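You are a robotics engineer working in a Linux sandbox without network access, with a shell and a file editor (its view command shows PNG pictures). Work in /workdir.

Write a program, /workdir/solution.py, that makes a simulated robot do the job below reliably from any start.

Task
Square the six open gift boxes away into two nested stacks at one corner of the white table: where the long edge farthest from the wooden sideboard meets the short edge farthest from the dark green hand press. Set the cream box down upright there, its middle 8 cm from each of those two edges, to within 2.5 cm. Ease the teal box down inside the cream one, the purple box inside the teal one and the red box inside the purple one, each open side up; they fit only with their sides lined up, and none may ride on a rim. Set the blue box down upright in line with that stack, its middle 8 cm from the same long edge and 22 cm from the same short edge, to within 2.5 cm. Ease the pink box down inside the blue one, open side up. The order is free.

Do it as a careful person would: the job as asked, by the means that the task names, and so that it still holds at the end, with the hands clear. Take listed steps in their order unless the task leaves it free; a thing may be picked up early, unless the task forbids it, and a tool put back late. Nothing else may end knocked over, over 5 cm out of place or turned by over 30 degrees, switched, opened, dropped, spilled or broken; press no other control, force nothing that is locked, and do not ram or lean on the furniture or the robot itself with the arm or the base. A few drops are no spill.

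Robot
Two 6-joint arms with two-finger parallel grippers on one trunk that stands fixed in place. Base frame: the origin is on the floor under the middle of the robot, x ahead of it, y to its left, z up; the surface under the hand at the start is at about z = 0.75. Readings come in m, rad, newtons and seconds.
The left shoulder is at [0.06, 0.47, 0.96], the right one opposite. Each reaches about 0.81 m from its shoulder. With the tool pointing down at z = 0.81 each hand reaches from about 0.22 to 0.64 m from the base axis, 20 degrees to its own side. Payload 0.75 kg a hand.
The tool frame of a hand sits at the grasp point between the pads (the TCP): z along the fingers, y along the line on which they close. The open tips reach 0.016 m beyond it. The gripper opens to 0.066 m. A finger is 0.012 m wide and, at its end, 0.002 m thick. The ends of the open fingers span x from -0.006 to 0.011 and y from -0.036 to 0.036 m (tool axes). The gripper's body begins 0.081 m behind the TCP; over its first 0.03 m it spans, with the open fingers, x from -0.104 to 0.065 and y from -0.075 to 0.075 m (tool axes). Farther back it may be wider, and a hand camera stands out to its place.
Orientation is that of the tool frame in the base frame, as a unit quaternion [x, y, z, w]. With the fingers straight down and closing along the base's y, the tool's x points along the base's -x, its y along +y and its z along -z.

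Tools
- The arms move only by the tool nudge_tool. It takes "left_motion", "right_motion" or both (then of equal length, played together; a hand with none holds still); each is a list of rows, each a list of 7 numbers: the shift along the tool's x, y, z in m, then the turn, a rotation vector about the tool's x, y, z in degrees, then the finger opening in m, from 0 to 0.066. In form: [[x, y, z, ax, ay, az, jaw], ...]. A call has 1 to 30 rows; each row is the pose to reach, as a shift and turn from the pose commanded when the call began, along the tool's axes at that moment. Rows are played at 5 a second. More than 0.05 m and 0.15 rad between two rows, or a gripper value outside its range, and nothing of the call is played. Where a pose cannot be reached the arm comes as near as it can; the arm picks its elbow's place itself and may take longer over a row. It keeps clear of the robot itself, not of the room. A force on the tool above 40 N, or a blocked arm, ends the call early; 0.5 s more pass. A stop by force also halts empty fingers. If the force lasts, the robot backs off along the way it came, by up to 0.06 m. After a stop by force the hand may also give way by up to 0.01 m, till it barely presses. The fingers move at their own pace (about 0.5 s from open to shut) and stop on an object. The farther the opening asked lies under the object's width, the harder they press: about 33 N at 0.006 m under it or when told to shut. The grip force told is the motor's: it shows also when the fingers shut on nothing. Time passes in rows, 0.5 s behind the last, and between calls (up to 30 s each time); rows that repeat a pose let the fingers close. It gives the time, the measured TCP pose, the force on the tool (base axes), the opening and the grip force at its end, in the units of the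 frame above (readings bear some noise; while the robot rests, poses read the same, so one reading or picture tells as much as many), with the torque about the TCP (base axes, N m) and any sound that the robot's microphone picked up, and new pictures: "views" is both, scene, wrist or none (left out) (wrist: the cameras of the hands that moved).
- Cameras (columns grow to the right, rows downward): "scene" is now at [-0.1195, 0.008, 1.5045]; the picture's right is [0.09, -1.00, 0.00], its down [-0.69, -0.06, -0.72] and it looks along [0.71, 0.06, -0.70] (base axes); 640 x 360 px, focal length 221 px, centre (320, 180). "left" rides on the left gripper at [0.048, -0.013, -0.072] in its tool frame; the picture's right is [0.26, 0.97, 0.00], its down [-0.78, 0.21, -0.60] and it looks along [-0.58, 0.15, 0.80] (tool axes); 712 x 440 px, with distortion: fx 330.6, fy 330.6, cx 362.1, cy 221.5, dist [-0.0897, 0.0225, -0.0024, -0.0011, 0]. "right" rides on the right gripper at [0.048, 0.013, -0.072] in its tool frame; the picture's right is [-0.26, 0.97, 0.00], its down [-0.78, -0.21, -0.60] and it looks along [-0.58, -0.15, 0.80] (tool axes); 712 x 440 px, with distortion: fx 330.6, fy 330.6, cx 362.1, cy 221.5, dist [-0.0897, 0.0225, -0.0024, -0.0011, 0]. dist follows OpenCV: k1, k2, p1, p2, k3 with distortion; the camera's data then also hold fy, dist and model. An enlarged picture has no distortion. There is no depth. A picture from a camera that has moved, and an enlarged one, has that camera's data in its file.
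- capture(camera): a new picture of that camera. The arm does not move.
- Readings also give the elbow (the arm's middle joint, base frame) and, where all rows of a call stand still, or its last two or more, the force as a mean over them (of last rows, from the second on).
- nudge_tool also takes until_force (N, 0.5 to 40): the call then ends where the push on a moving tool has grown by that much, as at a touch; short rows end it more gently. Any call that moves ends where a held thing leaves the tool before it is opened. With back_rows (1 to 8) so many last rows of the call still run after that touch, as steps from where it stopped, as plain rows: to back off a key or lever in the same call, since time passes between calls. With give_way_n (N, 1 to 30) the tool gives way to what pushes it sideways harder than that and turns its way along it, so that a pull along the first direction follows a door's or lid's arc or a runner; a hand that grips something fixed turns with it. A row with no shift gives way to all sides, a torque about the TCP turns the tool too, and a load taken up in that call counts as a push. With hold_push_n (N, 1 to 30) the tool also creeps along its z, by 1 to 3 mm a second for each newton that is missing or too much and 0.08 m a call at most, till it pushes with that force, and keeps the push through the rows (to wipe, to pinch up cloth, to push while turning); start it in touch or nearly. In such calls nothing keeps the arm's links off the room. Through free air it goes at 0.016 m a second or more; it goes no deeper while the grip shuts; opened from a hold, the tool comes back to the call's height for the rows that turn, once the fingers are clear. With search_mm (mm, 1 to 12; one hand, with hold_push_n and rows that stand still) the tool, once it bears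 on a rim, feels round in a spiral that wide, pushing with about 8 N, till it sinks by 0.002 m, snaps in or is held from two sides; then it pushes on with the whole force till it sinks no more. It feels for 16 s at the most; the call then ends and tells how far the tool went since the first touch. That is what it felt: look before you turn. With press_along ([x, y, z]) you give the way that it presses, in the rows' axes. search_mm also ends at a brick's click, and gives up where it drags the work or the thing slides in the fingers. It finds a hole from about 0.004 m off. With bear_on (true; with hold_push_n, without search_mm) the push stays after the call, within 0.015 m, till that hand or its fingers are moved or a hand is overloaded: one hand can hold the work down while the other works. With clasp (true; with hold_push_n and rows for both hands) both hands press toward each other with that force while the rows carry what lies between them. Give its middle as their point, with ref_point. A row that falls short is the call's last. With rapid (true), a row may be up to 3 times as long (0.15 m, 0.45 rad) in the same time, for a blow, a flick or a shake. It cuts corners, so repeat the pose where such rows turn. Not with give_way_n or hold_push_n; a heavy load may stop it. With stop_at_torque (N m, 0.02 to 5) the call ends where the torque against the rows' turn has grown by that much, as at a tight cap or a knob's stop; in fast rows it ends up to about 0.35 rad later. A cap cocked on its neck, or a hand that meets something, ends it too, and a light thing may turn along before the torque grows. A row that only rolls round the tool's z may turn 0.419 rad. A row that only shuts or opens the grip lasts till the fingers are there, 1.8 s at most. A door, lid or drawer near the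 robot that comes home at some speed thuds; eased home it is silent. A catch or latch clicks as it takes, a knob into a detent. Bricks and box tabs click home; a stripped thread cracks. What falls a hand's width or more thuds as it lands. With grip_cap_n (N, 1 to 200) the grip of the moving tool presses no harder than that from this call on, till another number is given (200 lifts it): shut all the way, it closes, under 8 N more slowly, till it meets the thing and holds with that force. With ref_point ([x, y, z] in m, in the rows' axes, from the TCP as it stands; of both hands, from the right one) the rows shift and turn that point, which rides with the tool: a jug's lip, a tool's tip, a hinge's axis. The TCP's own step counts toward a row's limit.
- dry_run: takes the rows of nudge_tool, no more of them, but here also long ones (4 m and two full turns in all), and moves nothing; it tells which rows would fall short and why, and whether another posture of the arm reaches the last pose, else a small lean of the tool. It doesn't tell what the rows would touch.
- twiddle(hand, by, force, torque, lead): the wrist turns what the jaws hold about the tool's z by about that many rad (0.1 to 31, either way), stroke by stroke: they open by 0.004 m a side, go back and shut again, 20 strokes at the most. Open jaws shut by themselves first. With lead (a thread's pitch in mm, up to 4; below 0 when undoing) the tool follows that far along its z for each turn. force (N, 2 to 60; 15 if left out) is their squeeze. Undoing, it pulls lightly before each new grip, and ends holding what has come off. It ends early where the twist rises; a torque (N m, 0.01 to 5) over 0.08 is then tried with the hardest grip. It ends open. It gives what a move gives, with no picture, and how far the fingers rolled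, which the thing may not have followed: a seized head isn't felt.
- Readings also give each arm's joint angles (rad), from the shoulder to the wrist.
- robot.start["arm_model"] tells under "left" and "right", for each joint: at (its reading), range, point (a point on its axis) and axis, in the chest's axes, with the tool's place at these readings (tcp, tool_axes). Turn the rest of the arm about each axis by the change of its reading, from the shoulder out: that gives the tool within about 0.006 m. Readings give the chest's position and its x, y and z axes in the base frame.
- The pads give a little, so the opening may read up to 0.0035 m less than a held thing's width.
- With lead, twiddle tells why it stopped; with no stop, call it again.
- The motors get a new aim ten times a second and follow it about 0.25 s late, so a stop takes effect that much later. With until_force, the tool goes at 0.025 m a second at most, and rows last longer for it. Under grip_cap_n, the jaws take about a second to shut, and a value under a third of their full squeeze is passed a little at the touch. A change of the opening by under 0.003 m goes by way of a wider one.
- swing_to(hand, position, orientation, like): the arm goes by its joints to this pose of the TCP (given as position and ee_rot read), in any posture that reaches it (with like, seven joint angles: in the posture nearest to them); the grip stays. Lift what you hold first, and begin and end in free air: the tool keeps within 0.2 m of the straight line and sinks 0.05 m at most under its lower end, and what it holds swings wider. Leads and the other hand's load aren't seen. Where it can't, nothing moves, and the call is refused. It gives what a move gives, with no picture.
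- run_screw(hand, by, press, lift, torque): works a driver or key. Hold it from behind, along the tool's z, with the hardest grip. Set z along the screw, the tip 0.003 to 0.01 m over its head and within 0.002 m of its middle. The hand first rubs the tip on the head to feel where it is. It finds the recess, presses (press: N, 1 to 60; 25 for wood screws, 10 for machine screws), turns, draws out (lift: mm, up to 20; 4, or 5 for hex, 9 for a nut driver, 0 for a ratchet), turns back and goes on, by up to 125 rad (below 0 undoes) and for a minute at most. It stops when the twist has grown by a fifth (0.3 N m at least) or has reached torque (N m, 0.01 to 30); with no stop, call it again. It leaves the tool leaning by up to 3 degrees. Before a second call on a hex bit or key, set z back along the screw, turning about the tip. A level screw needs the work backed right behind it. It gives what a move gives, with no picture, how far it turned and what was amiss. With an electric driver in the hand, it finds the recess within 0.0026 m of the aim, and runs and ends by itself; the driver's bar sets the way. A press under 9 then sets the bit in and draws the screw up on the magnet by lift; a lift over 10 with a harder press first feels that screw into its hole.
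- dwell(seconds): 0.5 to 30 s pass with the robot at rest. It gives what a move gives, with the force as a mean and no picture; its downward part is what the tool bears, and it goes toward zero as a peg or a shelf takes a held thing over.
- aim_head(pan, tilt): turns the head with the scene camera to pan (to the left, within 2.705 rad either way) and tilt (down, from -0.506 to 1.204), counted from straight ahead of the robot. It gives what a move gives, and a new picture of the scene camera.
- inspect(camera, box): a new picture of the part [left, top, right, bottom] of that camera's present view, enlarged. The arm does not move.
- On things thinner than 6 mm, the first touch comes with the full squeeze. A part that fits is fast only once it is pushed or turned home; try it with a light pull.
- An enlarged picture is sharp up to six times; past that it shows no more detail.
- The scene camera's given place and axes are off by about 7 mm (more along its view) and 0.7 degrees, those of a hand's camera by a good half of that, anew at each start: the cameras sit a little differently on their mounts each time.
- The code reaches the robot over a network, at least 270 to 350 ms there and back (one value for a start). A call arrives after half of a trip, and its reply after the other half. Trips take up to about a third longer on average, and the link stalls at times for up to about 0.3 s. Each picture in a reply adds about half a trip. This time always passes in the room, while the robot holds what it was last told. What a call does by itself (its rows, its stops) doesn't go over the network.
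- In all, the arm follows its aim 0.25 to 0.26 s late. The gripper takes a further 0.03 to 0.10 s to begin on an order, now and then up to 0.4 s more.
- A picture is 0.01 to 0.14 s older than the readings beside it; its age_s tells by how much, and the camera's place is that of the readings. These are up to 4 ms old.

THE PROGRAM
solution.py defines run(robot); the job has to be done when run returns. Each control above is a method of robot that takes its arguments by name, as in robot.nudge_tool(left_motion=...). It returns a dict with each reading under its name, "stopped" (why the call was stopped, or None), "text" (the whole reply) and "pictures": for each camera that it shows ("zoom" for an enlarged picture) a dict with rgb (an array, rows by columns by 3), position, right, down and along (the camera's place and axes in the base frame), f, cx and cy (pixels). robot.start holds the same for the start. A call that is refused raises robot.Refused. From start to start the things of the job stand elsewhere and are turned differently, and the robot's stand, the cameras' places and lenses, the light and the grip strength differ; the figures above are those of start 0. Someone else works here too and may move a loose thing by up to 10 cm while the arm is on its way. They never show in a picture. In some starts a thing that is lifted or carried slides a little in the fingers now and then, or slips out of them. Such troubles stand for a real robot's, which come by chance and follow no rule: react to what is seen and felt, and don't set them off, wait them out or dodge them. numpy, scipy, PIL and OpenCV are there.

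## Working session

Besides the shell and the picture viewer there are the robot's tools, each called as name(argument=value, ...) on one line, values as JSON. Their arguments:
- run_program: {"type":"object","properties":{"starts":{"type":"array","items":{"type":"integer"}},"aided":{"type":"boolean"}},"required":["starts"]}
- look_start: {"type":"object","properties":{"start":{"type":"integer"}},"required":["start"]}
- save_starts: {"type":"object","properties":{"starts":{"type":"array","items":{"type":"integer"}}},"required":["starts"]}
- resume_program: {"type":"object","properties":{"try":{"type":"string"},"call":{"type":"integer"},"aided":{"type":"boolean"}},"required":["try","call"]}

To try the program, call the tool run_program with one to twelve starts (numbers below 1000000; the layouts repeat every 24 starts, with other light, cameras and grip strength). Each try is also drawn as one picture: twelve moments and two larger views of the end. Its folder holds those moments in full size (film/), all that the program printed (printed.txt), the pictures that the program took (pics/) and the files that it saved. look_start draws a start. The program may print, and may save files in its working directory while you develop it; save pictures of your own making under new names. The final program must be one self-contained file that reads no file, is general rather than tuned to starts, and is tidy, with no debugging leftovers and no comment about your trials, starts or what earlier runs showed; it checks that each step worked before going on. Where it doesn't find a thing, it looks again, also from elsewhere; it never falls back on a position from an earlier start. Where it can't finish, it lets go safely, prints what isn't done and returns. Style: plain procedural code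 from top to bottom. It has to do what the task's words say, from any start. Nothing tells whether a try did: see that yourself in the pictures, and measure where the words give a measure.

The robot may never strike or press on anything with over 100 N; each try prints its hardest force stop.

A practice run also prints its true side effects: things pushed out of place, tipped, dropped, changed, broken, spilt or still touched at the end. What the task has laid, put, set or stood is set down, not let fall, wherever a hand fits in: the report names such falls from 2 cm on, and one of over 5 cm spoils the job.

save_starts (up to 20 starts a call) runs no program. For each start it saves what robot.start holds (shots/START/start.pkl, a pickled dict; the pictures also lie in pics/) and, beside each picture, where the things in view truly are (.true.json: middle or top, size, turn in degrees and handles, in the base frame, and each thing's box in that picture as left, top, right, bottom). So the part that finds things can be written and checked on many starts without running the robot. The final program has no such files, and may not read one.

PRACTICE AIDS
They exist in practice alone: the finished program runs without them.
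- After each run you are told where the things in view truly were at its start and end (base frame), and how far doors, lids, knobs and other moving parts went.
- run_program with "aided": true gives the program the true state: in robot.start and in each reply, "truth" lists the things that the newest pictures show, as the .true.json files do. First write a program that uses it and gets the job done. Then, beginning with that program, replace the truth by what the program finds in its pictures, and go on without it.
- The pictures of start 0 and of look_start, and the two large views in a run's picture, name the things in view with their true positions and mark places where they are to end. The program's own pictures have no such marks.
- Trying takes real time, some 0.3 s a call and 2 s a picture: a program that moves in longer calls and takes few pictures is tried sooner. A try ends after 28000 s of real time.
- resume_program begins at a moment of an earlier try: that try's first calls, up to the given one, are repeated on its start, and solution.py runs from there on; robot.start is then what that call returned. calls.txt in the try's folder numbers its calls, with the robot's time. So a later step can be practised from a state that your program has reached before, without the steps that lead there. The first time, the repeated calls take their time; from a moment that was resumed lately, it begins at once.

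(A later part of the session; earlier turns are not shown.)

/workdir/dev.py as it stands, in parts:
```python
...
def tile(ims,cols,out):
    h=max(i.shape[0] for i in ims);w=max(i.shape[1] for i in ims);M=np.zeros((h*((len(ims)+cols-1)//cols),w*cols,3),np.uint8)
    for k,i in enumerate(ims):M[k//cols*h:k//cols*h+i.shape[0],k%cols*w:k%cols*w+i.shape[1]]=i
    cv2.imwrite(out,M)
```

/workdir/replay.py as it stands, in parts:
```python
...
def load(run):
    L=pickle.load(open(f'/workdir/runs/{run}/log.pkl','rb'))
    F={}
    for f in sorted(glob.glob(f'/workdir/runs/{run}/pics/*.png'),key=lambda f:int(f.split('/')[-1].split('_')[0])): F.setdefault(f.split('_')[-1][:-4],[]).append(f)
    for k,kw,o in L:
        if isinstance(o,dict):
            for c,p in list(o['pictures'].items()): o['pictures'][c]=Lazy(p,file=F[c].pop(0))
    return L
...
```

run_program(starts=[0,1,2,3,4,5,6,7,8,10], aided=true)

```text
start 0: the program ran to its end; ended at 739 s after 313 calls; force stops 0; side effects: none; picture: runs/018_start0/film.png
truly, at the start (base frame, m): large gift box middle [0.428, 0.02, 0.771], turned 0.0 degrees; table front strip top [0.46, -0.75, 0.75], turned -90.0 degrees; wide gift box middle [0.55, 0.15, 0.773], turned -90.0 degrees; spare box top [0.428, 0.02, 0.754], turned 0.0 degrees; tall gift box middle [0.577, 0.027, 0.778], turned -68.0 degrees; stock box top [0.55, 0.15, 0.754], turned -90.0 degrees; small gift box middle [0.405, -0.147, 0.768], turned 137.0 degrees; stock box top [0.577, 0.027, 0.754], turned -68.0 degrees; medium gift box middle [0.686, 0.177, 0.773], turned 98.0 degrees; small gift box middle [0.538, -0.112, 0.768], turned -9.0 degrees; resin pendant middle [0.663, -0.126, 0.752], turned -110.0 degrees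; resin pendant middle [0.663, -0.196, 0.752], turned -60.0 degrees; resin pendant middle [0.673, -0.161, 0.752], turned -85.0 degrees
truly, at the end (base frame, m): large gift box middle [0.415, 0.148, 0.771], turned 0.0 degrees; table front strip top [0.46, -0.75, 0.75], turned -90.0 degrees; wide gift box middle [0.415, 0.146, 0.777], turned -90.0 degrees; tall gift box middle [0.416, 0.147, 0.786], turned -89.0 degrees; stock box top [0.415, 0.146, 0.758], turned -90.0 degrees; small gift box middle [0.419, 0.142, 0.833], turned 90.0 degrees; stock box top [0.416, 0.147, 0.762], turned -89.0 degrees; medium gift box middle [0.413, 0.007, 0.773], turned 90.0 degrees; small gift box middle [0.412, 0.006, 0.772], turned 0.0 degrees; stock box top [0.413, 0.007, 0.754], turned 90.0 degrees; stray pony bead middle [0.635, -0.35, 0.752], turned -90.0 degrees
truly, parts that move: uv lamp start key slides from 0 (shut) to 2 (open) mm: -0 at the start, -0 to -0 on the way, -0 at the end; uv lamp tray slides from 0 (shut) to 95 (open) mm: 0 at the start, 0 to 0 on the way, 0 at the end; cleaner start key slides from 0 (shut) to 2 (open) mm: -0 at the start, -0 to -0 on the way, -0 at the end
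['Setback: forced', 'Setback: forced', 'Setback: the red box is not where it was', 'Setback: the red box is not where it was', 'Setback: the red box is not where it was', 'Setback: the red box is not where it was', 'Setback: the red box is not where it was', 'Setback: the red box is not where it was', 'Setback: the red box is not where it was', 'Not done: the red box is not in its place.'] setbacks 9 calls 314 pics 208 cpu 137

start 1: the program ran to its end; ended at 523 s after 253 calls; force stops 0; side effects: none; picture: runs/018_start1/film.png
truly, at the start (base frame, m): large gift box middle [0.36, -0.03, 0.771], turned -90.0 degrees; table front strip top [0.41, -0.75, 0.75], turned -90.0 degrees; wide gift box middle [0.495, 0.172, 0.773], turned 152.0 degrees; spare box top [0.36, -0.03, 0.754], turned -90.0 degrees; tall gift box middle [0.533, -0.001, 0.778], turned -167.0 degrees; stock box top [0.495, 0.172, 0.754], turned 152.0 degrees; small gift box middle [0.324, -0.242, 0.768], turned 39.0 degrees; medium gift box middle [0.634, 0.174, 0.773], turned 174.0 degrees; small gift box middle [0.52, -0.137, 0.768], turned 120.0 degrees; stock box top [0.634, 0.174, 0.754], turned 174.0 degrees; resin pendant middle [0.613, -0.196, 0.752], turned -60.0 degrees; resin pendant middle [0.613, -0.126, 0.752], turned -110.0 degrees; resin pendant middle [0.623, -0.161, 0.752], turned -85.0 degrees; metal bangle middle [0.625, -0.29, 0.753], turned -90.0 degrees
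truly, at the end (base frame, m): large gift box middle [0.36, 0.147, 0.771], turned -88.0 degrees; table front strip top [0.41, -0.75, 0.75], turned -90.0 degrees; wide gift box middle [0.36, 0.148, 0.777], turned -179.0 degrees; spare box top [0.36, 0.147, 0.754], turned -88.0 degrees; tall gift box middle [0.361, 0.147, 0.786], turned -178.0 degrees; stock box top [0.36, 0.148, 0.758], turned -179.0 degrees; small gift box middle [0.359, 0.146, 0.78], turned 2.0 degrees; stock box top [0.361, 0.147, 0.762], turned -178.0 degrees; medium gift box middle [0.361, 0.008, 0.773], turned 179.0 degrees; small gift box middle [0.361, 0.008, 0.772], turned 179.0 degrees; stock box top [0.361, 0.008, 0.754], turned 179.0 degrees; metal bangle middle [0.625, -0.29, 0.753], turned -90.0 degrees; resin pendant middle [0.613, -0.196, 0.752], turned -60.0 degrees; resin pendant middle [0.623, -0.161, 0.752], turned -85.0 degrees; ring dish middle [0.635, -0.425, 0.762], turned -90.0 degrees; resin pendant middle [0.613, -0.126, 0.752], turned -110.0 degrees
truly, parts that move: uv lamp start key slides from 0 (shut) to 2 (open) mm: -0 at the start, -0 to -0 on the way, -0 at the end; uv lamp tray slides from 0 (shut) to 95 (open) mm: 0 at the start, 0 to 0 on the way, 0 at the end
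['Setback: the teal box is not where it was'] setbacks 1 calls 254 pics 177 cpu 82

start 2: the program ran to its end; ended at 656 s after 302 calls; force stops 0; side effects: none; picture: runs/018_start2/film.png
truly, at the start (base frame, m): large gift box middle [0.381, 0.084, 0.771], turned 99.0 degrees; table front strip top [0.46, -0.65, 0.75], turned -90.0 degrees; wide gift box middle [0.54, 0.254, 0.773], turned 0.0 degrees; spare box top [0.381, 0.084, 0.754], turned 99.0 degrees; tall gift box middle [0.555, 0.09, 0.778], turned -102.0 degrees; stock box top [0.54, 0.254, 0.754], turned 0.0 degrees; small gift box middle [0.382, -0.131, 0.768], turned 124.0 degrees; stock box top [0.555, 0.09, 0.754], turned -102.0 degrees; medium gift box middle [0.663, 0.261, 0.773], turned 80.0 degrees; small gift box middle [0.568, -0.113, 0.768], turned -66.0 degrees; stock box top [0.663, 0.261, 0.754], turned 80.0 degrees
truly, at the end (base frame, m): large gift box middle [0.409, 0.248, 0.771], turned 90.0 degrees; table front strip top [0.46, -0.65, 0.75], turned -90.0 degrees; wide gift box middle [0.407, 0.248, 0.777], turned 0.0 degrees; spare box top [0.409, 0.248, 0.754], turned 90.0 degrees; tall gift box middle [0.405, 0.247, 0.786], turned -90.0 degrees; stock box top [0.407, 0.248, 0.758], turned 0.0 degrees; small gift box middle [0.403, 0.248, 0.78], turned 90.0 degrees; stock box top [0.405, 0.247, 0.762], turned -90.0 degrees; medium gift box middle [0.413, 0.105, 0.773], turned 90.0 degrees; small gift box middle [0.414, 0.103, 0.772], turned -90.0 degrees; stock box top [0.413, 0.105, 0.754], turned 90.0 degrees; stray pony bead middle [0.635, -0.25, 0.752], turned -90.0 degrees
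truly, parts that move: uv lamp start key slides from 0 (shut) to 2 (open) mm: -0 at the start, -0 to -0 on the way, -0 at the end; uv lamp tray slides from 0 (shut) to 95 (open) mm: 0 at the start, 0 to 0 on the way, 0 at the end
[] setbacks 0 calls 303 pics 202 cpu 98

start 3: the program ran to its end; ended at 570 s after 264 calls; force stops 0; side effects: none; picture: runs/018_start3/film.png
truly, at the start (base frame, m): large gift box middle [0.371, -0.006, 0.771], turned -120.0 degrees; table front strip top [0.41, -0.75, 0.75], turned -90.0 degrees; wide gift box middle [0.5, 0.15, 0.773], turned -90.0 degrees; spare box top [0.371, -0.006, 0.754], turned -120.0 degrees; tall gift box middle [0.51, 0.01, 0.778], turned -90.0 degrees; stock box top [0.5, 0.15, 0.754], turned -90.0 degrees; small gift box middle [0.388, -0.17, 0.768], turned 76.0 degrees; stock box top [0.51, 0.01, 0.754], turned -90.0 degrees; medium gift box middle [0.627, 0.072, 0.773], turned -159.0 degrees; small gift box middle [0.511, -0.128, 0.768], turned -161.0 degrees; stock box top [0.627, 0.072, 0.754], turned -159.0 degrees; resin pendant middle [0.613, -0.126, 0.752], turned -110.0 degrees; resin pendant middle [0.613, -0.196, 0.752], turned -60.0 degrees; resin pendant middle [0.623, -0.161, 0.752], turned -85.0 degrees; metal bangle middle [0.625, -0.29, 0.753], turned -90.0 degrees
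truly, at the end (base frame, m): large gift box middle [0.358, 0.15, 0.771], turned -90.0 degrees; table front strip top [0.41, -0.75, 0.75], turned -90.0 degrees; wide gift box middle [0.36, 0.148, 0.777], turned -90.0 degrees; spare box top [0.358, 0.15, 0.754], turned -90.0 degrees; tall gift box middle [0.361, 0.147, 0.786], turned -90.0 degrees; stock box top [0.36, 0.148, 0.758], turned -90.0 degrees; small gift box middle [0.362, 0.147, 0.78], turned 91.0 degrees; stock box top [0.361, 0.147, 0.762], turned -90.0 degrees; medium gift box middle [0.361, 0.005, 0.773], turned 180.0 degrees; small gift box middle [0.361, 0.007, 0.772], turned 180.0 degrees; stock box top [0.361, 0.005, 0.754], turned 180.0 degrees; metal bangle middle [0.625, -0.29, 0.753], turned -90.0 degrees; resin pendant middle [0.613, -0.196, 0.752], turned -60.0 degrees; resin pendant middle [0.623, -0.161, 0.752], turned -85.0 degrees; ring dish middle [0.635, -0.425, 0.762], turned -90.0 degrees; resin pendant middle [0.613, -0.126, 0.752], turned -110.0 degrees
truly, parts that move: uv lamp start key slides from 0 (shut) to 2 (open) mm: -0 at the start, -0 to -0 on the way, -0 at the end; uv lamp tray slides from 0 (shut) to 95 (open) mm: 0 at the start, 0 to 0 on the way, 0 at the end
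['Setback: the cream box is not where it was', 'Setback: forced'] setbacks 2 calls 265 pics 180 cpu 98

start 4: the program ran to its end; ended at 530 s after 253 calls; force stops 0; side effects: none; picture: runs/018_start4/film.png
truly, at the start (base frame, m): large gift box middle [0.341, 0.043, 0.771], turned 86.0 degrees; table front strip top [0.41, -0.7, 0.75], turned -90.0 degrees; wide gift box middle [0.491, 0.237, 0.773], turned 167.0 degrees; spare box top [0.341, 0.043, 0.754], turned 86.0 degrees; tall gift box middle [0.494, 0.093, 0.778], turned 142.0 degrees; stock box top [0.491, 0.237, 0.754], turned 167.0 degrees; small gift box middle [0.382, -0.187, 0.768], turned -177.0 degrees; stock box top [0.494, 0.093, 0.754], turned 142.0 degrees; medium gift box middle [0.695, 0.215, 0.773], turned 98.0 degrees; small gift box middle [0.513, -0.109, 0.768], turned -83.0 degrees; stock box top [0.695, 0.215, 0.754], turned 98.0 degrees; resin pendant middle [0.613, -0.076, 0.752], turned -110.0 degrees; resin pendant middle [0.613, -0.145, 0.752], turned -60.0 degrees; resin pendant middle [0.623, -0.111, 0.752], turned -85.0 degrees; metal bangle middle [0.625, -0.24, 0.753], turned -90.0 degrees; uv lamp start key middle [0.73, 0.02, 0.829], slid to -0.0 (shut 0.0, open 0.002)
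truly, at the end (base frame, m): large gift box middle [0.364, 0.198, 0.771], turned 90.0 degrees; table front strip top [0.41, -0.7, 0.75], turned -90.0 degrees; wide gift box middle [0.363, 0.199, 0.777], turned 180.0 degrees; spare box top [0.364, 0.198, 0.754], turned 90.0 degrees; tall gift box middle [0.363, 0.198, 0.786], turned -180.0 degrees; stock box top [0.363, 0.199, 0.758], turned 180.0 degrees; small gift box middle [0.363, 0.196, 0.78], turned -180.0 degrees; stock box top [0.363, 0.198, 0.762], turned -180.0 degrees; medium gift box middle [0.361, 0.058, 0.773], turned 90.0 degrees; small gift box middle [0.36, 0.059, 0.772], turned -90.0 degrees; stock box top [0.361, 0.058, 0.754], turned 90.0 degrees; stray pony bead middle [0.585, -0.3, 0.752], turned -90.0 degrees; metal bangle middle [0.625, -0.24, 0.753], turned -90.0 degrees; finger ring middle [0.633, -0.36, 0.76], turned -90.0 degrees; ring dish middle [0.635, -0.375, 0.762], turned -90.0 degrees; resin pendant middle [0.613, -0.145, 0.752], turned -60.0 degrees
truly, parts that move: uv lamp start key slides from 0 (shut) to 2 (open) mm: -0 at the start, -0 to -0 on the way, -0 at the end; uv lamp tray slides from 0 (shut) to 95 (open) mm: 0 at the start, 0 to 0 on the way, 0 at the end
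['Setback: forced', 'Setback: forced'] setbacks 2 calls 254 pics 168 cpu 83

start 5: the program ran to its end; ended at 511 s after 237 calls; force stops 0; side effects: none; picture: runs/018_start5/film.png
truly, at the start (base frame, m): large gift box middle [0.325, 0.012, 0.771], turned -90.0 degrees; table front strip top [0.41, -0.7, 0.75], turned -90.0 degrees; wide gift box middle [0.521, 0.197, 0.773], turned -143.0 degrees; spare box top [0.325, 0.012, 0.754], turned -90.0 degrees; tall gift box middle [0.516, 0.055, 0.778], turned 173.0 degrees; stock box top [0.521, 0.197, 0.754], turned -143.0 degrees; small gift box middle [0.338, -0.141, 0.768], turned -91.0 degrees; stock box top [0.516, 0.055, 0.754], turned 173.0 degrees; medium gift box middle [0.71, 0.222, 0.773], turned 158.0 degrees; small gift box middle [0.466, -0.104, 0.768], turned 115.0 degrees; stock box top [0.71, 0.222, 0.754], turned 158.0 degrees; resin pendant middle [0.613, -0.076, 0.752], turned -110.0 degrees; resin pendant middle [0.613, -0.146, 0.752], turned -60.0 degrees; resin pendant middle [0.623, -0.111, 0.752], turned -85.0 degrees; metal bangle middle [0.625, -0.24, 0.753], turned -90.0 degrees; uv lamp start key middle [0.73, 0.02, 0.829], slid to -0.0 (shut 0.0, open 0.002)
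truly, at the end (base frame, m): large gift box middle [0.36, 0.195, 0.771], turned -89.0 degrees; table front strip top [0.41, -0.7, 0.75], turned -90.0 degrees; wide gift box middle [0.361, 0.197, 0.777], turned -179.0 degrees; spare box top [0.36, 0.195, 0.754], turned -89.0 degrees; tall gift box middle [0.362, 0.197, 0.786], turned -179.0 degrees; stock box top [0.361, 0.197, 0.758], turned -179.0 degrees; small gift box middle [0.362, 0.196, 0.78], turned -89.0 degrees; stock box top [0.362, 0.197, 0.762], turned -179.0 degrees; medium gift box middle [0.359, 0.055, 0.773], turned -180.0 degrees; small gift box middle [0.359, 0.055, 0.772], turned 90.0 degrees; stock box top [0.359, 0.055, 0.754], turned -180.0 degrees; stray pony bead middle [0.585, -0.3, 0.752], turned -90.0 degrees; metal bangle middle [0.625, -0.24, 0.753], turned -90.0 degrees; finger ring middle [0.633, -0.36, 0.76], turned -90.0 degrees; ring dish middle [0.635, -0.375, 0.762], turned -90.0 degrees; finger ring middle [0.634, -0.391, 0.76], turned -50.0 degrees
truly, parts that move: uv lamp start key slides from 0 (shut) to 2 (open) mm: -0 at the start, -0 to -0 on the way, -0 at the end; uv lamp tray slides from 0 (shut) to 95 (open) mm: 0 at the start, 0 to 0 on the way, 0 at the end
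['Setback: forced'] setbacks 1 calls 238 pics 160 cpu 79

start 6: the program ran to its end; ended at 535 s after 240 calls; force stops 0; side effects: large gift box was let fall 3 cm into its place; picture: runs/018_start6/film.png
truly, at the start (base frame, m): large gift box middle [0.341, 0.11, 0.771], turned -90.0 degrees; table front strip top [0.41, -0.7, 0.75], turned -90.0 degrees; wide gift box middle [0.498, 0.238, 0.773], turned -179.0 degrees; spare box top [0.341, 0.11, 0.754], turned -90.0 degrees; tall gift box middle [0.502, 0.088, 0.778], turned 88.0 degrees; stock box top [0.498, 0.238, 0.754], turned -179.0 degrees; small gift box middle [0.402, -0.112, 0.768], turned -173.0 degrees; stock box top [0.502, 0.088, 0.754], turned 88.0 degrees; medium gift box middle [0.629, 0.143, 0.773], turned -102.0 degrees; small gift box middle [0.523, -0.06, 0.768], turned -40.0 degrees; stock box top [0.629, 0.143, 0.754], turned -102.0 degrees
truly, at the end (base frame, m): large gift box middle [0.356, 0.203, 0.771], turned -90.0 degrees; table front strip top [0.41, -0.7, 0.75], turned -90.0 degrees; wide gift box middle [0.357, 0.203, 0.777], turned 180.0 degrees; spare box top [0.356, 0.203, 0.754], turned -90.0 degrees; tall gift box middle [0.359, 0.203, 0.786], turned 90.0 degrees; stock box top [0.357, 0.203, 0.758], turned 180.0 degrees; small gift box middle [0.359, 0.202, 0.78], turned -179.0 degrees; stock box top [0.359, 0.203, 0.762], turned 90.0 degrees; medium gift box middle [0.361, 0.055, 0.773], turned -89.0 degrees; small gift box middle [0.36, 0.056, 0.772], turned 1.0 degrees; stock box top [0.361, 0.055, 0.754], turned -89.0 degrees; stray pony bead middle [0.585, -0.3, 0.752], turned -90.0 degrees; metal bangle middle [0.625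, -0.24, 0.753], turned -90.0 degrees; finger ring middle [0.633, -0.36, 0.76], turned -90.0 degrees; ring dish middle [0.635, -0.375, 0.762], turned -90.0 degrees; resin pendant middle [0.613, -0.145, 0.752], turned -60.0 degrees
truly, parts that move: uv lamp start key slides from 0 (shut) to 2 (open) mm: -0 at the start, -0 to -0 on the way, -0 at the end; uv lamp tray slides from 0 (shut) to 95 (open) mm: 0 at the start, 0 to 0 on the way, 0 at the end
['Setback: forced', 'Setback: the cream box is not where it was', 'Setback: forced'] setbacks 3 calls 241 pics 156 cpu 87

start 7: the program ran to its end; ended at 704 s after 317 calls; force stops 0; side effects: none; picture: runs/018_start7/film.png
truly, at the start (base frame, m): large gift box middle [0.42, 0.155, 0.771], turned 103.0 degrees; wide gift box middle [0.542, 0.289, 0.773], turned 0.0 degrees; spare box top [0.42, 0.155, 0.754], turned 103.0 degrees; tall gift box middle [0.579, 0.124, 0.778], turned 10.0 degrees; stock box top [0.542, 0.289, 0.754], turned 0.0 degrees; small gift box middle [0.413, -0.097, 0.768], turned 64.0 degrees; medium gift box middle [0.68, 0.283, 0.773], turned 70.0 degrees; small gift box middle [0.562, -0.027, 0.768], turned 101.0 degrees; stock box top [0.68, 0.283, 0.754], turned 70.0 degrees; resin pendant middle [0.663, -0.026, 0.752], turned -110.0 degrees; resin pendant middle [0.663, -0.096, 0.752], turned -60.0 degrees; resin pendant middle [0.673, -0.061, 0.752], turned -85.0 degrees; metal bangle middle [0.675, -0.19, 0.753], turned -90.0 degrees
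truly, at the end (base frame, m): large gift box middle [0.41, 0.248, 0.771], turned 90.0 degrees; table front strip top [0.46, -0.65, 0.75], turned -90.0 degrees; wide gift box middle [0.412, 0.246, 0.777], turned 0.0 degrees; spare box top [0.41, 0.248, 0.754], turned 90.0 degrees; tall gift box middle [0.41, 0.244, 0.786], turned 0.0 degrees; stock box top [0.412, 0.246, 0.758], turned 0.0 degrees; small gift box middle [0.41, 0.244, 0.78], turned 90.0 degrees; stock box top [0.41, 0.244, 0.762], turned 0.0 degrees; medium gift box middle [0.409, 0.106, 0.773], turned 90.0 degrees; small gift box middle [0.409, 0.105, 0.772], turned 90.0 degrees; stock box top [0.409, 0.106, 0.754], turned 90.0 degrees; stray pony bead middle [0.635, -0.25, 0.752], turned -90.0 degrees; ring dish middle [0.685, -0.325, 0.762], turned -90.0 degrees; metal bangle middle [0.675, -0.19, 0.753], turned -90.0 degrees; white triangle scoop middle [0.65, -0.477, 0.77], turned 116.0 degrees; resin pendant middle [0.663, -0.096, 0.752], turned -60.0 degrees
truly, parts that move: uv lamp start key slides from 0 (shut) to 2 (open) mm: -0 at the start, -0 to -0 on the way, -0 at the end; uv lamp tray slides from 0 (shut) to 95 (open) mm: 0 at the start, 0 to 0 on the way, 0 at the end
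['Setback: the cream box is not where it was'] setbacks 1 calls 318 pics 205 cpu 107

start 8: the program ran to its end; ended at 722 s after 329 calls; force stops 0; side effects: none; picture: runs/018_start8/film.png
truly, at the start (base frame, m): large gift box middle [0.295, 0.019, 0.771], turned 55.0 degrees; table front strip top [0.36, -0.75, 0.75], turned -90.0 degrees; wide gift box middle [0.484, 0.166, 0.773], turned -138.0 degrees; spare box top [0.295, 0.019, 0.754], turned 55.0 degrees; tall gift box middle [0.471, 0.013, 0.778], turned 8.0 degrees; stock box top [0.484, 0.166, 0.754], turned -138.0 degrees; small gift box middle [0.274, -0.164, 0.768], turned -50.0 degrees; stock box top [0.471, 0.013, 0.754], turned 8.0 degrees; medium gift box middle [0.684, 0.158, 0.773], turned -157.0 degrees; small gift box middle [0.461, -0.111, 0.768], turned 173.0 degrees; stock box top [0.684, 0.158, 0.754], turned -157.0 degrees; resin pendant middle [0.563, -0.126, 0.752], turned -110.0 degrees; resin pendant middle [0.563, -0.195, 0.752], turned -60.0 degrees; resin pendant middle [0.573, -0.161, 0.752], turned -85.0 degrees; uv lamp start key middle [0.68, -0.03, 0.829], slid to -0.0 (shut 0.0, open 0.002)
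truly, at the end (base frame, m): large gift box middle [0.313, 0.148, 0.771], turned 90.0 degrees; table front strip top [0.36, -0.75, 0.75], turned -90.0 degrees; wide gift box middle [0.315, 0.146, 0.777], turned 180.0 degrees; spare box top [0.313, 0.148, 0.754], turned 90.0 degrees; tall gift box middle [0.317, 0.144, 0.786], turned 0.0 degrees; stock box top [0.315, 0.146, 0.758], turned 180.0 degrees; small gift box middle [0.317, 0.144, 0.78], turned -90.0 degrees; stock box top [0.317, 0.144, 0.762], turned 0.0 degrees; medium gift box middle [0.309, 0.009, 0.773], turned -180.0 degrees; small gift box middle [0.31, 0.011, 0.772], turned -180.0 degrees; stock box top [0.309, 0.009, 0.754], turned -180.0 degrees; stray pony bead middle [0.535, -0.35, 0.752], turned -90.0 degrees; resin pendant middle [0.563, -0.195, 0.752], turned -60.0 degrees; metal bangle middle [0.575, -0.29, 0.753], turned -90.0 degrees; resin pendant middle [0.573, -0.161, 0.752], turned -85.0 degrees; resin pendant middle [0.563, -0.126, 0.752], turned -110.0 degrees
truly, parts that move: uv lamp start key slides from 0 (shut) to 2 (open) mm: -0 at the start, -0 to -0 on the way, -0 at the end; uv lamp tray slides from 0 (shut) to 95 (open) mm: 0 at the start, 0 to 0.2 on the way, 0.2 at the end
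['Setback: the cream box is not seen in the hand'] setbacks 1 calls 330 pics 219 cpu 111

start 10: the program ran to its end; ended at 769 s after 353 calls; force stops 0; side effects: none; picture: runs/018_start10/film.png
truly, at the start (base frame, m): large gift box middle [0.362, 0.004, 0.771], turned -3.0 degrees; table front strip top [0.41, -0.65, 0.75], turned -90.0 degrees; wide gift box middle [0.5, 0.25, 0.773], turned -90.0 degrees; spare box top [0.362, 0.004, 0.754], turned -3.0 degrees; tall gift box middle [0.5, 0.096, 0.778], turned 142.0 degrees; stock box top [0.5, 0.25, 0.754], turned -90.0 degrees; small gift box middle [0.362, -0.163, 0.768], turned 152.0 degrees; stock box top [0.5, 0.096, 0.754], turned 142.0 degrees; medium gift box middle [0.612, 0.27, 0.773], turned 175.0 degrees; small gift box middle [0.478, -0.105, 0.768], turned 98.0 degrees; stock box top [0.612, 0.27, 0.754], turned 175.0 degrees; resin pendant middle [0.613, -0.096, 0.752], turned -60.0 degrees; resin pendant middle [0.613, -0.026, 0.752], turned -110.0 degrees; resin pendant middle [0.623, -0.061, 0.752], turned -85.0 degrees; metal bangle middle [0.625, -0.19, 0.753], turned -90.0 degrees; uv lamp tray middle [0.738, 0.11, 0.768], slid to 0.0 (shut 0.0, open 0.095)
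truly, at the end (base frame, m): large gift box middle [0.363, 0.252, 0.771], turned 0.0 degrees; table front strip top [0.41, -0.65, 0.75], turned -90.0 degrees; wide gift box middle [0.365, 0.251, 0.777], turned -90.0 degrees; tall gift box middle [0.367, 0.25, 0.786], turned 180.0 degrees; stock box top [0.365, 0.251, 0.758], turned -90.0 degrees; small gift box middle [0.369, 0.251, 0.78], turned 180.0 degrees; stock box top [0.367, 0.25, 0.762], turned 180.0 degrees; medium gift box middle [0.361, 0.108, 0.773], turned 180.0 degrees; small gift box middle [0.363, 0.106, 0.772], turned 89.0 degrees; stock box top [0.361, 0.108, 0.754], turned 180.0 degrees; stray pony bead middle [0.585, -0.25, 0.752], turned -90.0 degrees
truly, parts that move: uv lamp tray slides from 0 (shut) to 95 (open) mm: 0 at the start, 0 to 0 on the way, 0 at the end; uv lamp start key slides from 0 (shut) to 2 (open) mm: -0 at the start, -0 to -0 on the way, -0 at the end
['Setback: the right arm was stopped: stopped in row 6 (right hand): the held thing left the tool; the commanded pose is now the measured one', 'Setback: the red box is not between the fingers', 'Setback: the left arm was stopped: stopped in row 1 (right hand): the held thing left the tool; the commanded pose is now the measured one'] setbacks 3 calls 354 pics 230 cpu 118
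```

```bash
cd /workdir && grep -n "SHIFT\|STOP\|Setback\|red \[" runs/018_start0/trace.txt | cut -c1-200 | sed -n 5,26p; grep -n "sight red" runs/018_start0/trace.txt | cut -c1-170| tail -8;  echo; grep -n "SHIFT\|STOP\|Setback" runs/018_start8/trace.txt | cut -c1-170; echo;  grep -n "SHIFT\|STOP\|Setback" runs/018_start10/trace.txt | cut -c1-150
```

```text
40:      red [ 404.7 -142.3  750. ] -42.0 tilt 0.0 0.94:142/0.80:142/1.00:92/0.00:0
46:#63 SHIFT purple -> teal left cost 8.1 lean 32 q [ 0.7  0.9  1.1  0.4  0.7 -0.7] [ 0.6  0.4  2.   0.9  0.6 -1.7] mount [-0.4  1.8  5.1] {-1: 2, 1: 1}
52:#72 Setback FORCED drop of purple at [483.9  95.6] level 79 w 0.0
53:Setback: forced
55:      red [ 404.7 -142.5  750. ] -42.0 tilt 0.0 0.93:142/0.77:142/1.00:90/0.00:0
61:#79 SHIFT purple -> [547.2 163.5] left cost 10.4 lean 48 q [ 0.7  0.8  1.1 -0.2  1.1  0.8] [ 0.7  0.6  1.8 -1.5  0.5  2. ] mount [-0.3  1.8  4.9] {-1: 2, 1: 2}
76:      red [ 404.6 -142.4  750. ] -42.0 tilt 0.0 0.94:142/0.76:142/1.00:89/0.00:0
82:#107 SHIFT purple -> teal left cost 0.4 lean 8 q [ 0.6  0.8  1.2  0.1  1.1 -1. ] [ 0.8  0.5  1.8  0.1  0.8 -0.9] mount [-0.2  1.9  4.9] {-1: 3, 1: 3}
96:      red [ 404.6 -142.4  750. ] -42.0 tilt 0.0 0.92:142/0.75:142/1.00:91/0.00:0
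102:#138 SHIFT red -> [547.2 163.5] left cost 17.6 lean 40 q [ 1.1  1.   1.  -0.5  0.5  0.7] [ 0.3  1.   1.1  0.8  1.  -1.7] mount [-0.2  1.9  4.9] {-1: 3, 1: 3}
115:      red [549.2 164.9 750. ] 1.2 tilt 0.0 0.89:142/0.92:88/0.91:142/0.96:142
121:#163 SHIFT red -> purple left cost 1.7 lean 12 q [ 0.6  0.9  1.1 -0.1  1.  -2.4] [ 0.8  0.6  1.7 -0.2  0.8 -2.1] mount [-0.3  1.8  5. ] {-1: 3, 1: 4}
129:#174 Setback FORCED drop of red at [410.1 149.5] level 93 w 65.6
130:Setback: forced
136:      red [469.2 154.7 750. ] 1.3 tilt 0.0 0.62:81/0.01:93/0.03:91/0.62:81/0.60:81
138:#182 SHIFT red -> [547.2 163.5] left cost 4.2 lean 8 q [ 0.6  0.8  1.2  0.1  1.  -1. ] [ 0.5  0.8  1.2 -0.1  1.   0.6] mount [-0.2  1.8  4.8] {-1: 4, 1: 5}
139:Setback: the red box is not where it was
145:      red [469.2 154.7 750. ] 1.3 tilt 0.0 0.62:81/0.01:93/0.03:91/0.63:81/0.60:81
147:#191 SHIFT red -> [547.2 163.5] left cost 5.2 lean 8 q [0.5 0.8 1.2 0.1 1.2 0.5] [0.5 0.8 1.3 0.1 1.  2.1] mount [-0.2  1.8  4.8] {-1: 4, 1: 6}
148:Setback: the red box is not where it was
155:      red [469.2 154.7 750. ] 1.3 tilt 0.0 0.64:81/0.00:98/0.01:84/0.63:81/0.62:81
156:#202 SHIFT red -> [547.2 163.5] left cost 6.4 lean 8 q [ 0.6  0.8  1.2  0.1  1.  -1. ] [ 0.5  0.8  1.2 -0.1  1.   0.6] mount [-0.2  1.8  4.8] {-1: 5, 1: 7}
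105:#141   sight red 0.82:106 err [-3.1  3.9  0.1 -0.7  0.4  0.8] miss [-13.5  12.8  19.6   0.    0.4   0.2]
106:#142   sight red 0.70:83 err [-2.9  4.8  1.  -0.9  0.2  0.9] miss [-0.1  1.3  0.5 -0.1  0.2  0.1]
122:#164   sight red 1.00:117 err [-12.1   3.8  -2.4  -2.1  -0.1   0.7] miss [-18.6   6.2  93.3  -1.1   1.9   0.1]
123:#165   sight red 1.00:95 err [-11.7   4.6  -1.9  -2.1   0.3   1. ] miss [-11.3  -1.1  54.   -0.1   0.5   0.4]
124:#166   sight red 0.99:85 err [-11.4   4.7  -1.7  -2.    0.2   1. ] miss [-7.3  1.7 27.2  0.4  0.2  0.1]
125:#167   sight red 1.00:95 err [-11.4   5.3  -2.1  -1.9   0.3   0.9] miss [-4.3 -0.7 32.2 -0.2 -0.4 -0.1]
126:#168   sight red 0.98:87 err [-11.6   4.6  -2.5  -2.    0.4   1. ] miss [-6.6 -1.4 27.9 -0.1  0.1  0.2]
127:#169   sight red 0.75:80 err [-11.4   4.8  -1.7  -2.2   0.6   1. ] miss [-0.8  0.4  0.4 -0.1  0.6  0.1]

8:#8 SHIFT cream -> [309. 148.] left cost 0.1 lean 0 q [ 1.2  0.6  1.6  0.   0.9 -1. ] [ 1.   0.4  2.  -0.   0.8 -0.5] mount [ 2.6  2.5 -2.6] {-1: 1, 1: 1}
26:#31 SHIFT teal -> cream left cost 0.2 lean 0 q [ 0.6  0.6  1.5 -0.   1.  -1.8] [ 0.8  0.4  2.   0.   0.8 -2.3] mount [ 2.6  2.5 -2.5] {-1: 1, 1: 2}
46:#62 SHIFT purple -> teal left cost 2.5 lean 16 q [ 0.9  0.9  1.1  0.2  1.  -0.7] [ 0.9  0.3  2.1  0.3  0.5 -0.9] mount [ 2.7  2.5 -2.8] {-1: 2, 1: 3}
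67:#96 Setback FORCED stack move after purple (0.08, 0, 0)
68:#96 SHIFT cream -> [389. 148.] left cost 0.0 lean 0 q [ 1.   0.4  2.   0.   0.8 -0.5] [ 0.9  0.5  1.8 -0.   0.9 -0.7] mount [ 2.6  2.5 -2.5] {-1: 3, 1: 4}
78:Setback: the cream box is not seen in the hand
86:#120 SHIFT cream -> [389. 148.] left cost 0.0 lean 0 q [ 1.   0.6  1.7 -0.   0.9  1. ] [ 0.8  0.7  1.4 -0.   1.   0.8] mount [ 2.5  2.5 -2.5] {-1: 3, 1: 5}
107:#152 SHIFT cream -> [309. 148.] left cost 0.0 lean 0 q [ 0.7  0.7  1.4 -0.   1.   2.3] [ 0.8  0.5  1.7 -0.   0.9  2.4] mount [ 2.6  2.5 -2.6] {-1: 4, 1: 6}
128:#187 SHIFT red -> [449.  38.] right cost 5.7 lean 24 q [ 0.8  0.3  2.2  0.7  0.7 -2.1] [ 0.9  0.9  1.   0.3  0.9 -0.9] mount [ 3.7 -0.4 -2.1] {-1: 1, 1: 1}
146:#213 SHIFT red -> purple left cost 2.3 lean 12 q [0.8 0.9 1.1 0.2 1.  2.3] [0.8 0.4 2.  0.2 0.6 2.2] mount [ 2.6  2.5 -2.5] {-1: 5, 1: 6}
167:#247 SHIFT blue -> [ 299. -112.] left cost 11.3 lean 40 q [ 0.4  1.   1.   0.7  0.8 -1.2] [ 1.2  0.7  1.5  0.8  0.4 -1.1] mount [ 2.7  2.5 -2.6] {-1: 6, 1: 7}
185:#271 SHIFT blue -> [309.   8.] right cost 0.0 lean 0 q [ 0.9  0.4  1.9 -0.   0.8 -2.2] [ 1.1  0.7  1.4  0.   1.  -2.1] mount [ 3.7 -0.4 -2.1] {-1: 2, 1: 1}
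203:#295 SHIFT pink -> blue right cost 0.3 lean 4 q [ 0.7  0.8  1.2  0.1  1.  -0.8] [ 1.1  0.8  1.2  0.   1.  -0.5] mount [ 3.7 -0.4 -2.2] {-1: 2, 1: 2}

8:#8 SHIFT cream -> [368. 238.] left cost 0.2 lean 8 q [ 1.   0.8  1.3  0.1  1.  -0.6] [ 0.7  0.3  2.2  0.2  0.6 -1.1] mount [ 4.2 -0.  -1.1] {-1: 1, 
27:#34 SHIFT teal -> cream left cost 0.0 lean 0 q [ 0.5  0.6  1.6 -0.   1.  -1. ] [ 0.7  0.3  2.1  0.   0.7 -0.8] mount [ 4.2  0.  -1. ] {-1: 2, 1: 1}
47:#65 SHIFT purple -> teal left cost 1.5 lean 0 q [ 0.7  0.9  1.1 -0.   1.2 -1.5] [ 0.7  0.3  2.1 -0.   0.8 -0.8] mount [ 4.2  0.  -1. ] {-1: 2, 1: 1
69:#100 SHIFT red -> [358. -22.] right cost 1.7 lean 0 q [ 0.9  0.5  1.8 -0.   0.8 -0.2] [ 1.   0.8  1.3  0.   1.1 -0.5] mount [1.1 3.2 6.8] {-1: 1, 1
76:   STOP 107 stopped in row 6 (right hand): the held thing left the tool; the commanded pose is now the measured one
77:Setback: the right arm was stopped: stopped in row 6 (right hand): the held thing left the tool; the commanded pose is now the measured one
85:#116 SHIFT red -> [358. -22.] right cost 1.7 lean 0 q [ 0.8  0.4  1.9 -0.   0.8 -1.9] [ 0.9  0.7  1.4  0.   1.  -2.2] mount [1.  3.2 6.8] {-1: 1, 1
91:Setback: the red box is not between the fingers
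92:   STOP 123 stopped in row 1 (right hand): the held thing left the tool; the commanded pose is now the measured one
93:Setback: the left arm was stopped: stopped in row 1 (right hand): the held thing left the tool; the commanded pose is now the measured one
101:#132 SHIFT red -> [358. -22.] right cost 2.3 lean 16 q [0.6 0.4 2.  0.3 0.5 2.4] [0.9 0.8 1.3 0.2 0.9 2.3] mount [1.  3.2 6.8] {-1: 2, 1: 2}
120:#161 SHIFT red -> purple left cost 1.6 lean 12 q [1.  0.9 1.1 0.1 1.  2.5] [0.6 0.4 2.  0.3 0.6 1.9] mount [ 4.2 -0.  -1.1] {-1: 3, 1: 1}
141:#197 Setback FORCED stack move after red (0.08, 0, 0)
142:#197 SHIFT cream -> [448. 238.] left cost 0.0 lean 0 q [0.6 0.5 1.8 0.  0.9 2.1] [ 0.5  0.7  1.4 -0.   1.   2.1] mount [ 4.2 -0.  -1.1] {-1: 4, 1:
162:#225 SHIFT cream -> [368. 238.] left cost 0.0 lean 0 q [ 0.5  0.7  1.4 -0.   1.   2.1] [ 0.6  0.5  1.8 -0.   0.8  2.1] mount [ 4.2 -0.  -1.1] {-1:
181:#254 SHIFT blue -> [368.  98.] left cost 1.3 lean 16 q [ 0.3  0.9  1.1  0.3  1.1 -1.5] [ 0.9  0.5  1.8  0.3  0.6 -0.9] mount [ 4.2  0.  -1. ] {-1:
200:#281 SHIFT pink -> [358. -22.] right cost 1.6 lean 0 q [ 0.7  0.8  1.3  0.   1.1 -1. ] [ 1.   0.8  1.3  0.   1.1 -0.5] mount [1.1 3.2 6.8] {-1: 2,
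218:#307 SHIFT pink -> blue left cost 1.6 lean 12 q [1.  0.9 1.1 0.1 1.  2.5] [0.8 0.6 1.7 0.2 0.7 2.2] mount [ 4.2 -0.  -1.1] {-1: 7, 1: 2}
```

```bash
cd /workdir && sed -n 68,78p runs/018_start8/trace.txt | cut -c1-190; sed -n 167,177p runs/018_start8/trace.txt | cut -c1-170; sed -n 73,76p runs/018_start10/trace.txt | cut -c1-170; sed -n 88,91p runs/018_start10/trace.txt | cut -c1-170; python3 - <<'EOF'
import replay,dev,cv2
ims=[]
for run,calls in (('018_start0',[181]),('018_start8',[248,249,251,252,254])):
    L=replay.load(run)
    for c in calls:
        for p in L[c][2].get('pictures',{}).values():
            im=cv2.resize(p['rgb'][...,::-1].copy(),(570,352),interpolation=cv2.INTER_AREA);cv2.putText(im,str(c),(5,18),0,0.6,(0,255,255),2);ims.append(im)
dev.tile(ims,2,'v/a.png')
EOF
```

```text
#96 SHIFT cream -> [389. 148.] left cost 0.0 lean 0 q [ 1.   0.4  2.   0.   0.8 -0.5] [ 0.9  0.5  1.8 -0.   0.9 -0.7] mount [ 2.6  2.5 -2.5] {-1: 3, 1: 4}
#97   sight cream 1.00:59 err [-3.3 -9.3 -3.7 -2.6 -1.4 -1.7] miss [ -2.8  -4.3 117.5  -2.6   2.   -0.9]
#98   sight cream 1.00:75 err [-3.3 -9.3 -3.6 -2.4 -1.2 -1.7] miss [-0.3  0.1 72.4  0.   0.4 -0.1]
#99   sight cream 0.96:77 err [-3.4 -8.8 -3.6 -2.4 -1.4 -1.7] miss [-0.6  0.  47.8  0.1 -0.2 -0.1]
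#100   sight cream 0.96:69 err [-3.1 -8.5 -2.7 -2.4 -1.2 -1.6] miss [-0.5 -0.3  1.6 -0.1  0.1 -0.1]
#101   sight cream 0.99:71 err [-3.9 -8.  -1.9 -2.2 -1.2 -1.7] miss [ 0.3  1.3 -1.   0.3  0.1  0.4]
#102   grip cream 0.55:88 w 7.7 change [ 0.8  1.6 -0.3 -0.4  6.1  0.1] depth 15.4 wall -4.8
#103   grip cream 0.63:102 w 7.7 change [-0.1  1.3  9.5 -1.  -2.6  0.3] depth 5.8 wall -3.8
#104   grip cream 0.65:106 w 7.7 change [ 0.1  1.3  7.6 -0.7  0.2  0. ] depth -1.8 wall -2.7
#105   grip cream 0.63:107 w 7.7 change [ 0.   0.1  0.1 -0.  -0.  -0. ] depth -2.0 wall -2.6
Setback: the cream box is not seen in the hand
#247 SHIFT blue -> [ 299. -112.] left cost 11.3 lean 40 q [ 0.4  1.   1.   0.7  0.8 -1.2] [ 1.2  0.7  1.5  0.8  0.4 -1.1] mount [ 2.7  2.5 -2.6] {-1: 6, 1: 7}
#248   sight blue 0.84:135 err [-0.2 -0.5  1.7  0.8 -2.8  0.5] miss [-25.4  61.9  80.6   0.6   0.5   1. ]
#249   sight blue 0.85:123 err [-1.1  0.8  1.   0.8 -2.8  0.5] miss [-14.1  30.9  37.4   0.1   0.1   0.1]
#250   sight blue 0.83:115 err [-1.   1.2  1.3  0.6 -2.9  0.5] miss [-7.5 15.7 19.6  0.  -0.3  0.1]
#251   sight blue 0.75:107 err [-1.7  1.   1.2  0.5 -3.   0.4] miss [-0.5  0.6 -0.2 -0.1 -0.1 -0.1]
#252   grip blue 0.73:96 w 1.9 change [ 0.4 -0.4 -0.3  0.1  0.2 -0.1] depth 12.0 wall -1.6
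#253   grip blue 0.71:94 w 1.9 change [ 0.2 -0.6 -0.5  0.3  0.   0.1] depth 12.5 wall -1.8
#254   grip blue 0.66:94 w 1.9 change [-0.2  0.4  0.4 -0.4  0.1  0. ] depth 12.1 wall -1.6
#256   watch blue 0.97:70/0.97:131 at [ 300.2 -117.2] z [61.4 60.6 60.8 61.6] yaw -0.2 TRUE [0.301, -0.117, 0.835] [0.811, 0.86] tilt 1 err [ 0.1 -3.4 -0.3 -0.6 -3.1  0.1
#259   watch blue 0.94:68/0.92:129 at [ 299.4 -109.8] z [6.1 6.8 6.7 6.1] yaw 0.1 TRUE [0.3, -0.11, 0.78] [0.756, 0.804] tilt 0 err [ 1.7 -1.2 -1.6 -0.2 -3.5  0.3]
#262   watch blue 0.98:64/0.95:130 at [ 300.2 -112.3] z [ 0.1  0.6  0.3 -0.2] yaw 0.2 TRUE [0.301, -0.113, 0.774] [0.75, 0.798] tilt 0 err [ 1.9 -1.3 -1.8  0.  -3.8  0.4]
#104   sight red 0.81:111 err [ 10.4 -10.2   1.7  -1.1   1.   -1.5] miss [ 0.4  0.3  0.2 -0.1 -0.3 -0.1]
#105   grip red 0.78:85 w 2.2 change [-0.2 -0.  -0.4 -0.2 -0.2 -0. ] depth 14.2 wall -1.3
#106   grip red 0.79:84 w 2.2 change [ 0.  -0.  -0.1 -0.  -0.1 -0.1] depth 14.3 wall -1.4
   STOP 107 stopped in row 6 (right hand): the held thing left the tool; the commanded pose is now the measured one
#119   sight red 0.90:115 err [  8.4 -10.8   0.2  -1.2   0.2  -1.6] miss [ 0.4 -0.2 24.7  0.2  0.2  0.2]
#120   sight red 0.84:112 err [  8.6 -10.3   1.7  -1.    0.3  -1.7] miss [-0.2 -0.1 -0.1  0.1  0.2  0.1]
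#121   grip red 0.76:84 w 2.2 change [ 0.2  0.3 -1.4  0.4  0.3 -0. ] depth 15.5 wall -1.3
Setback: the red box is not between the fingers
```

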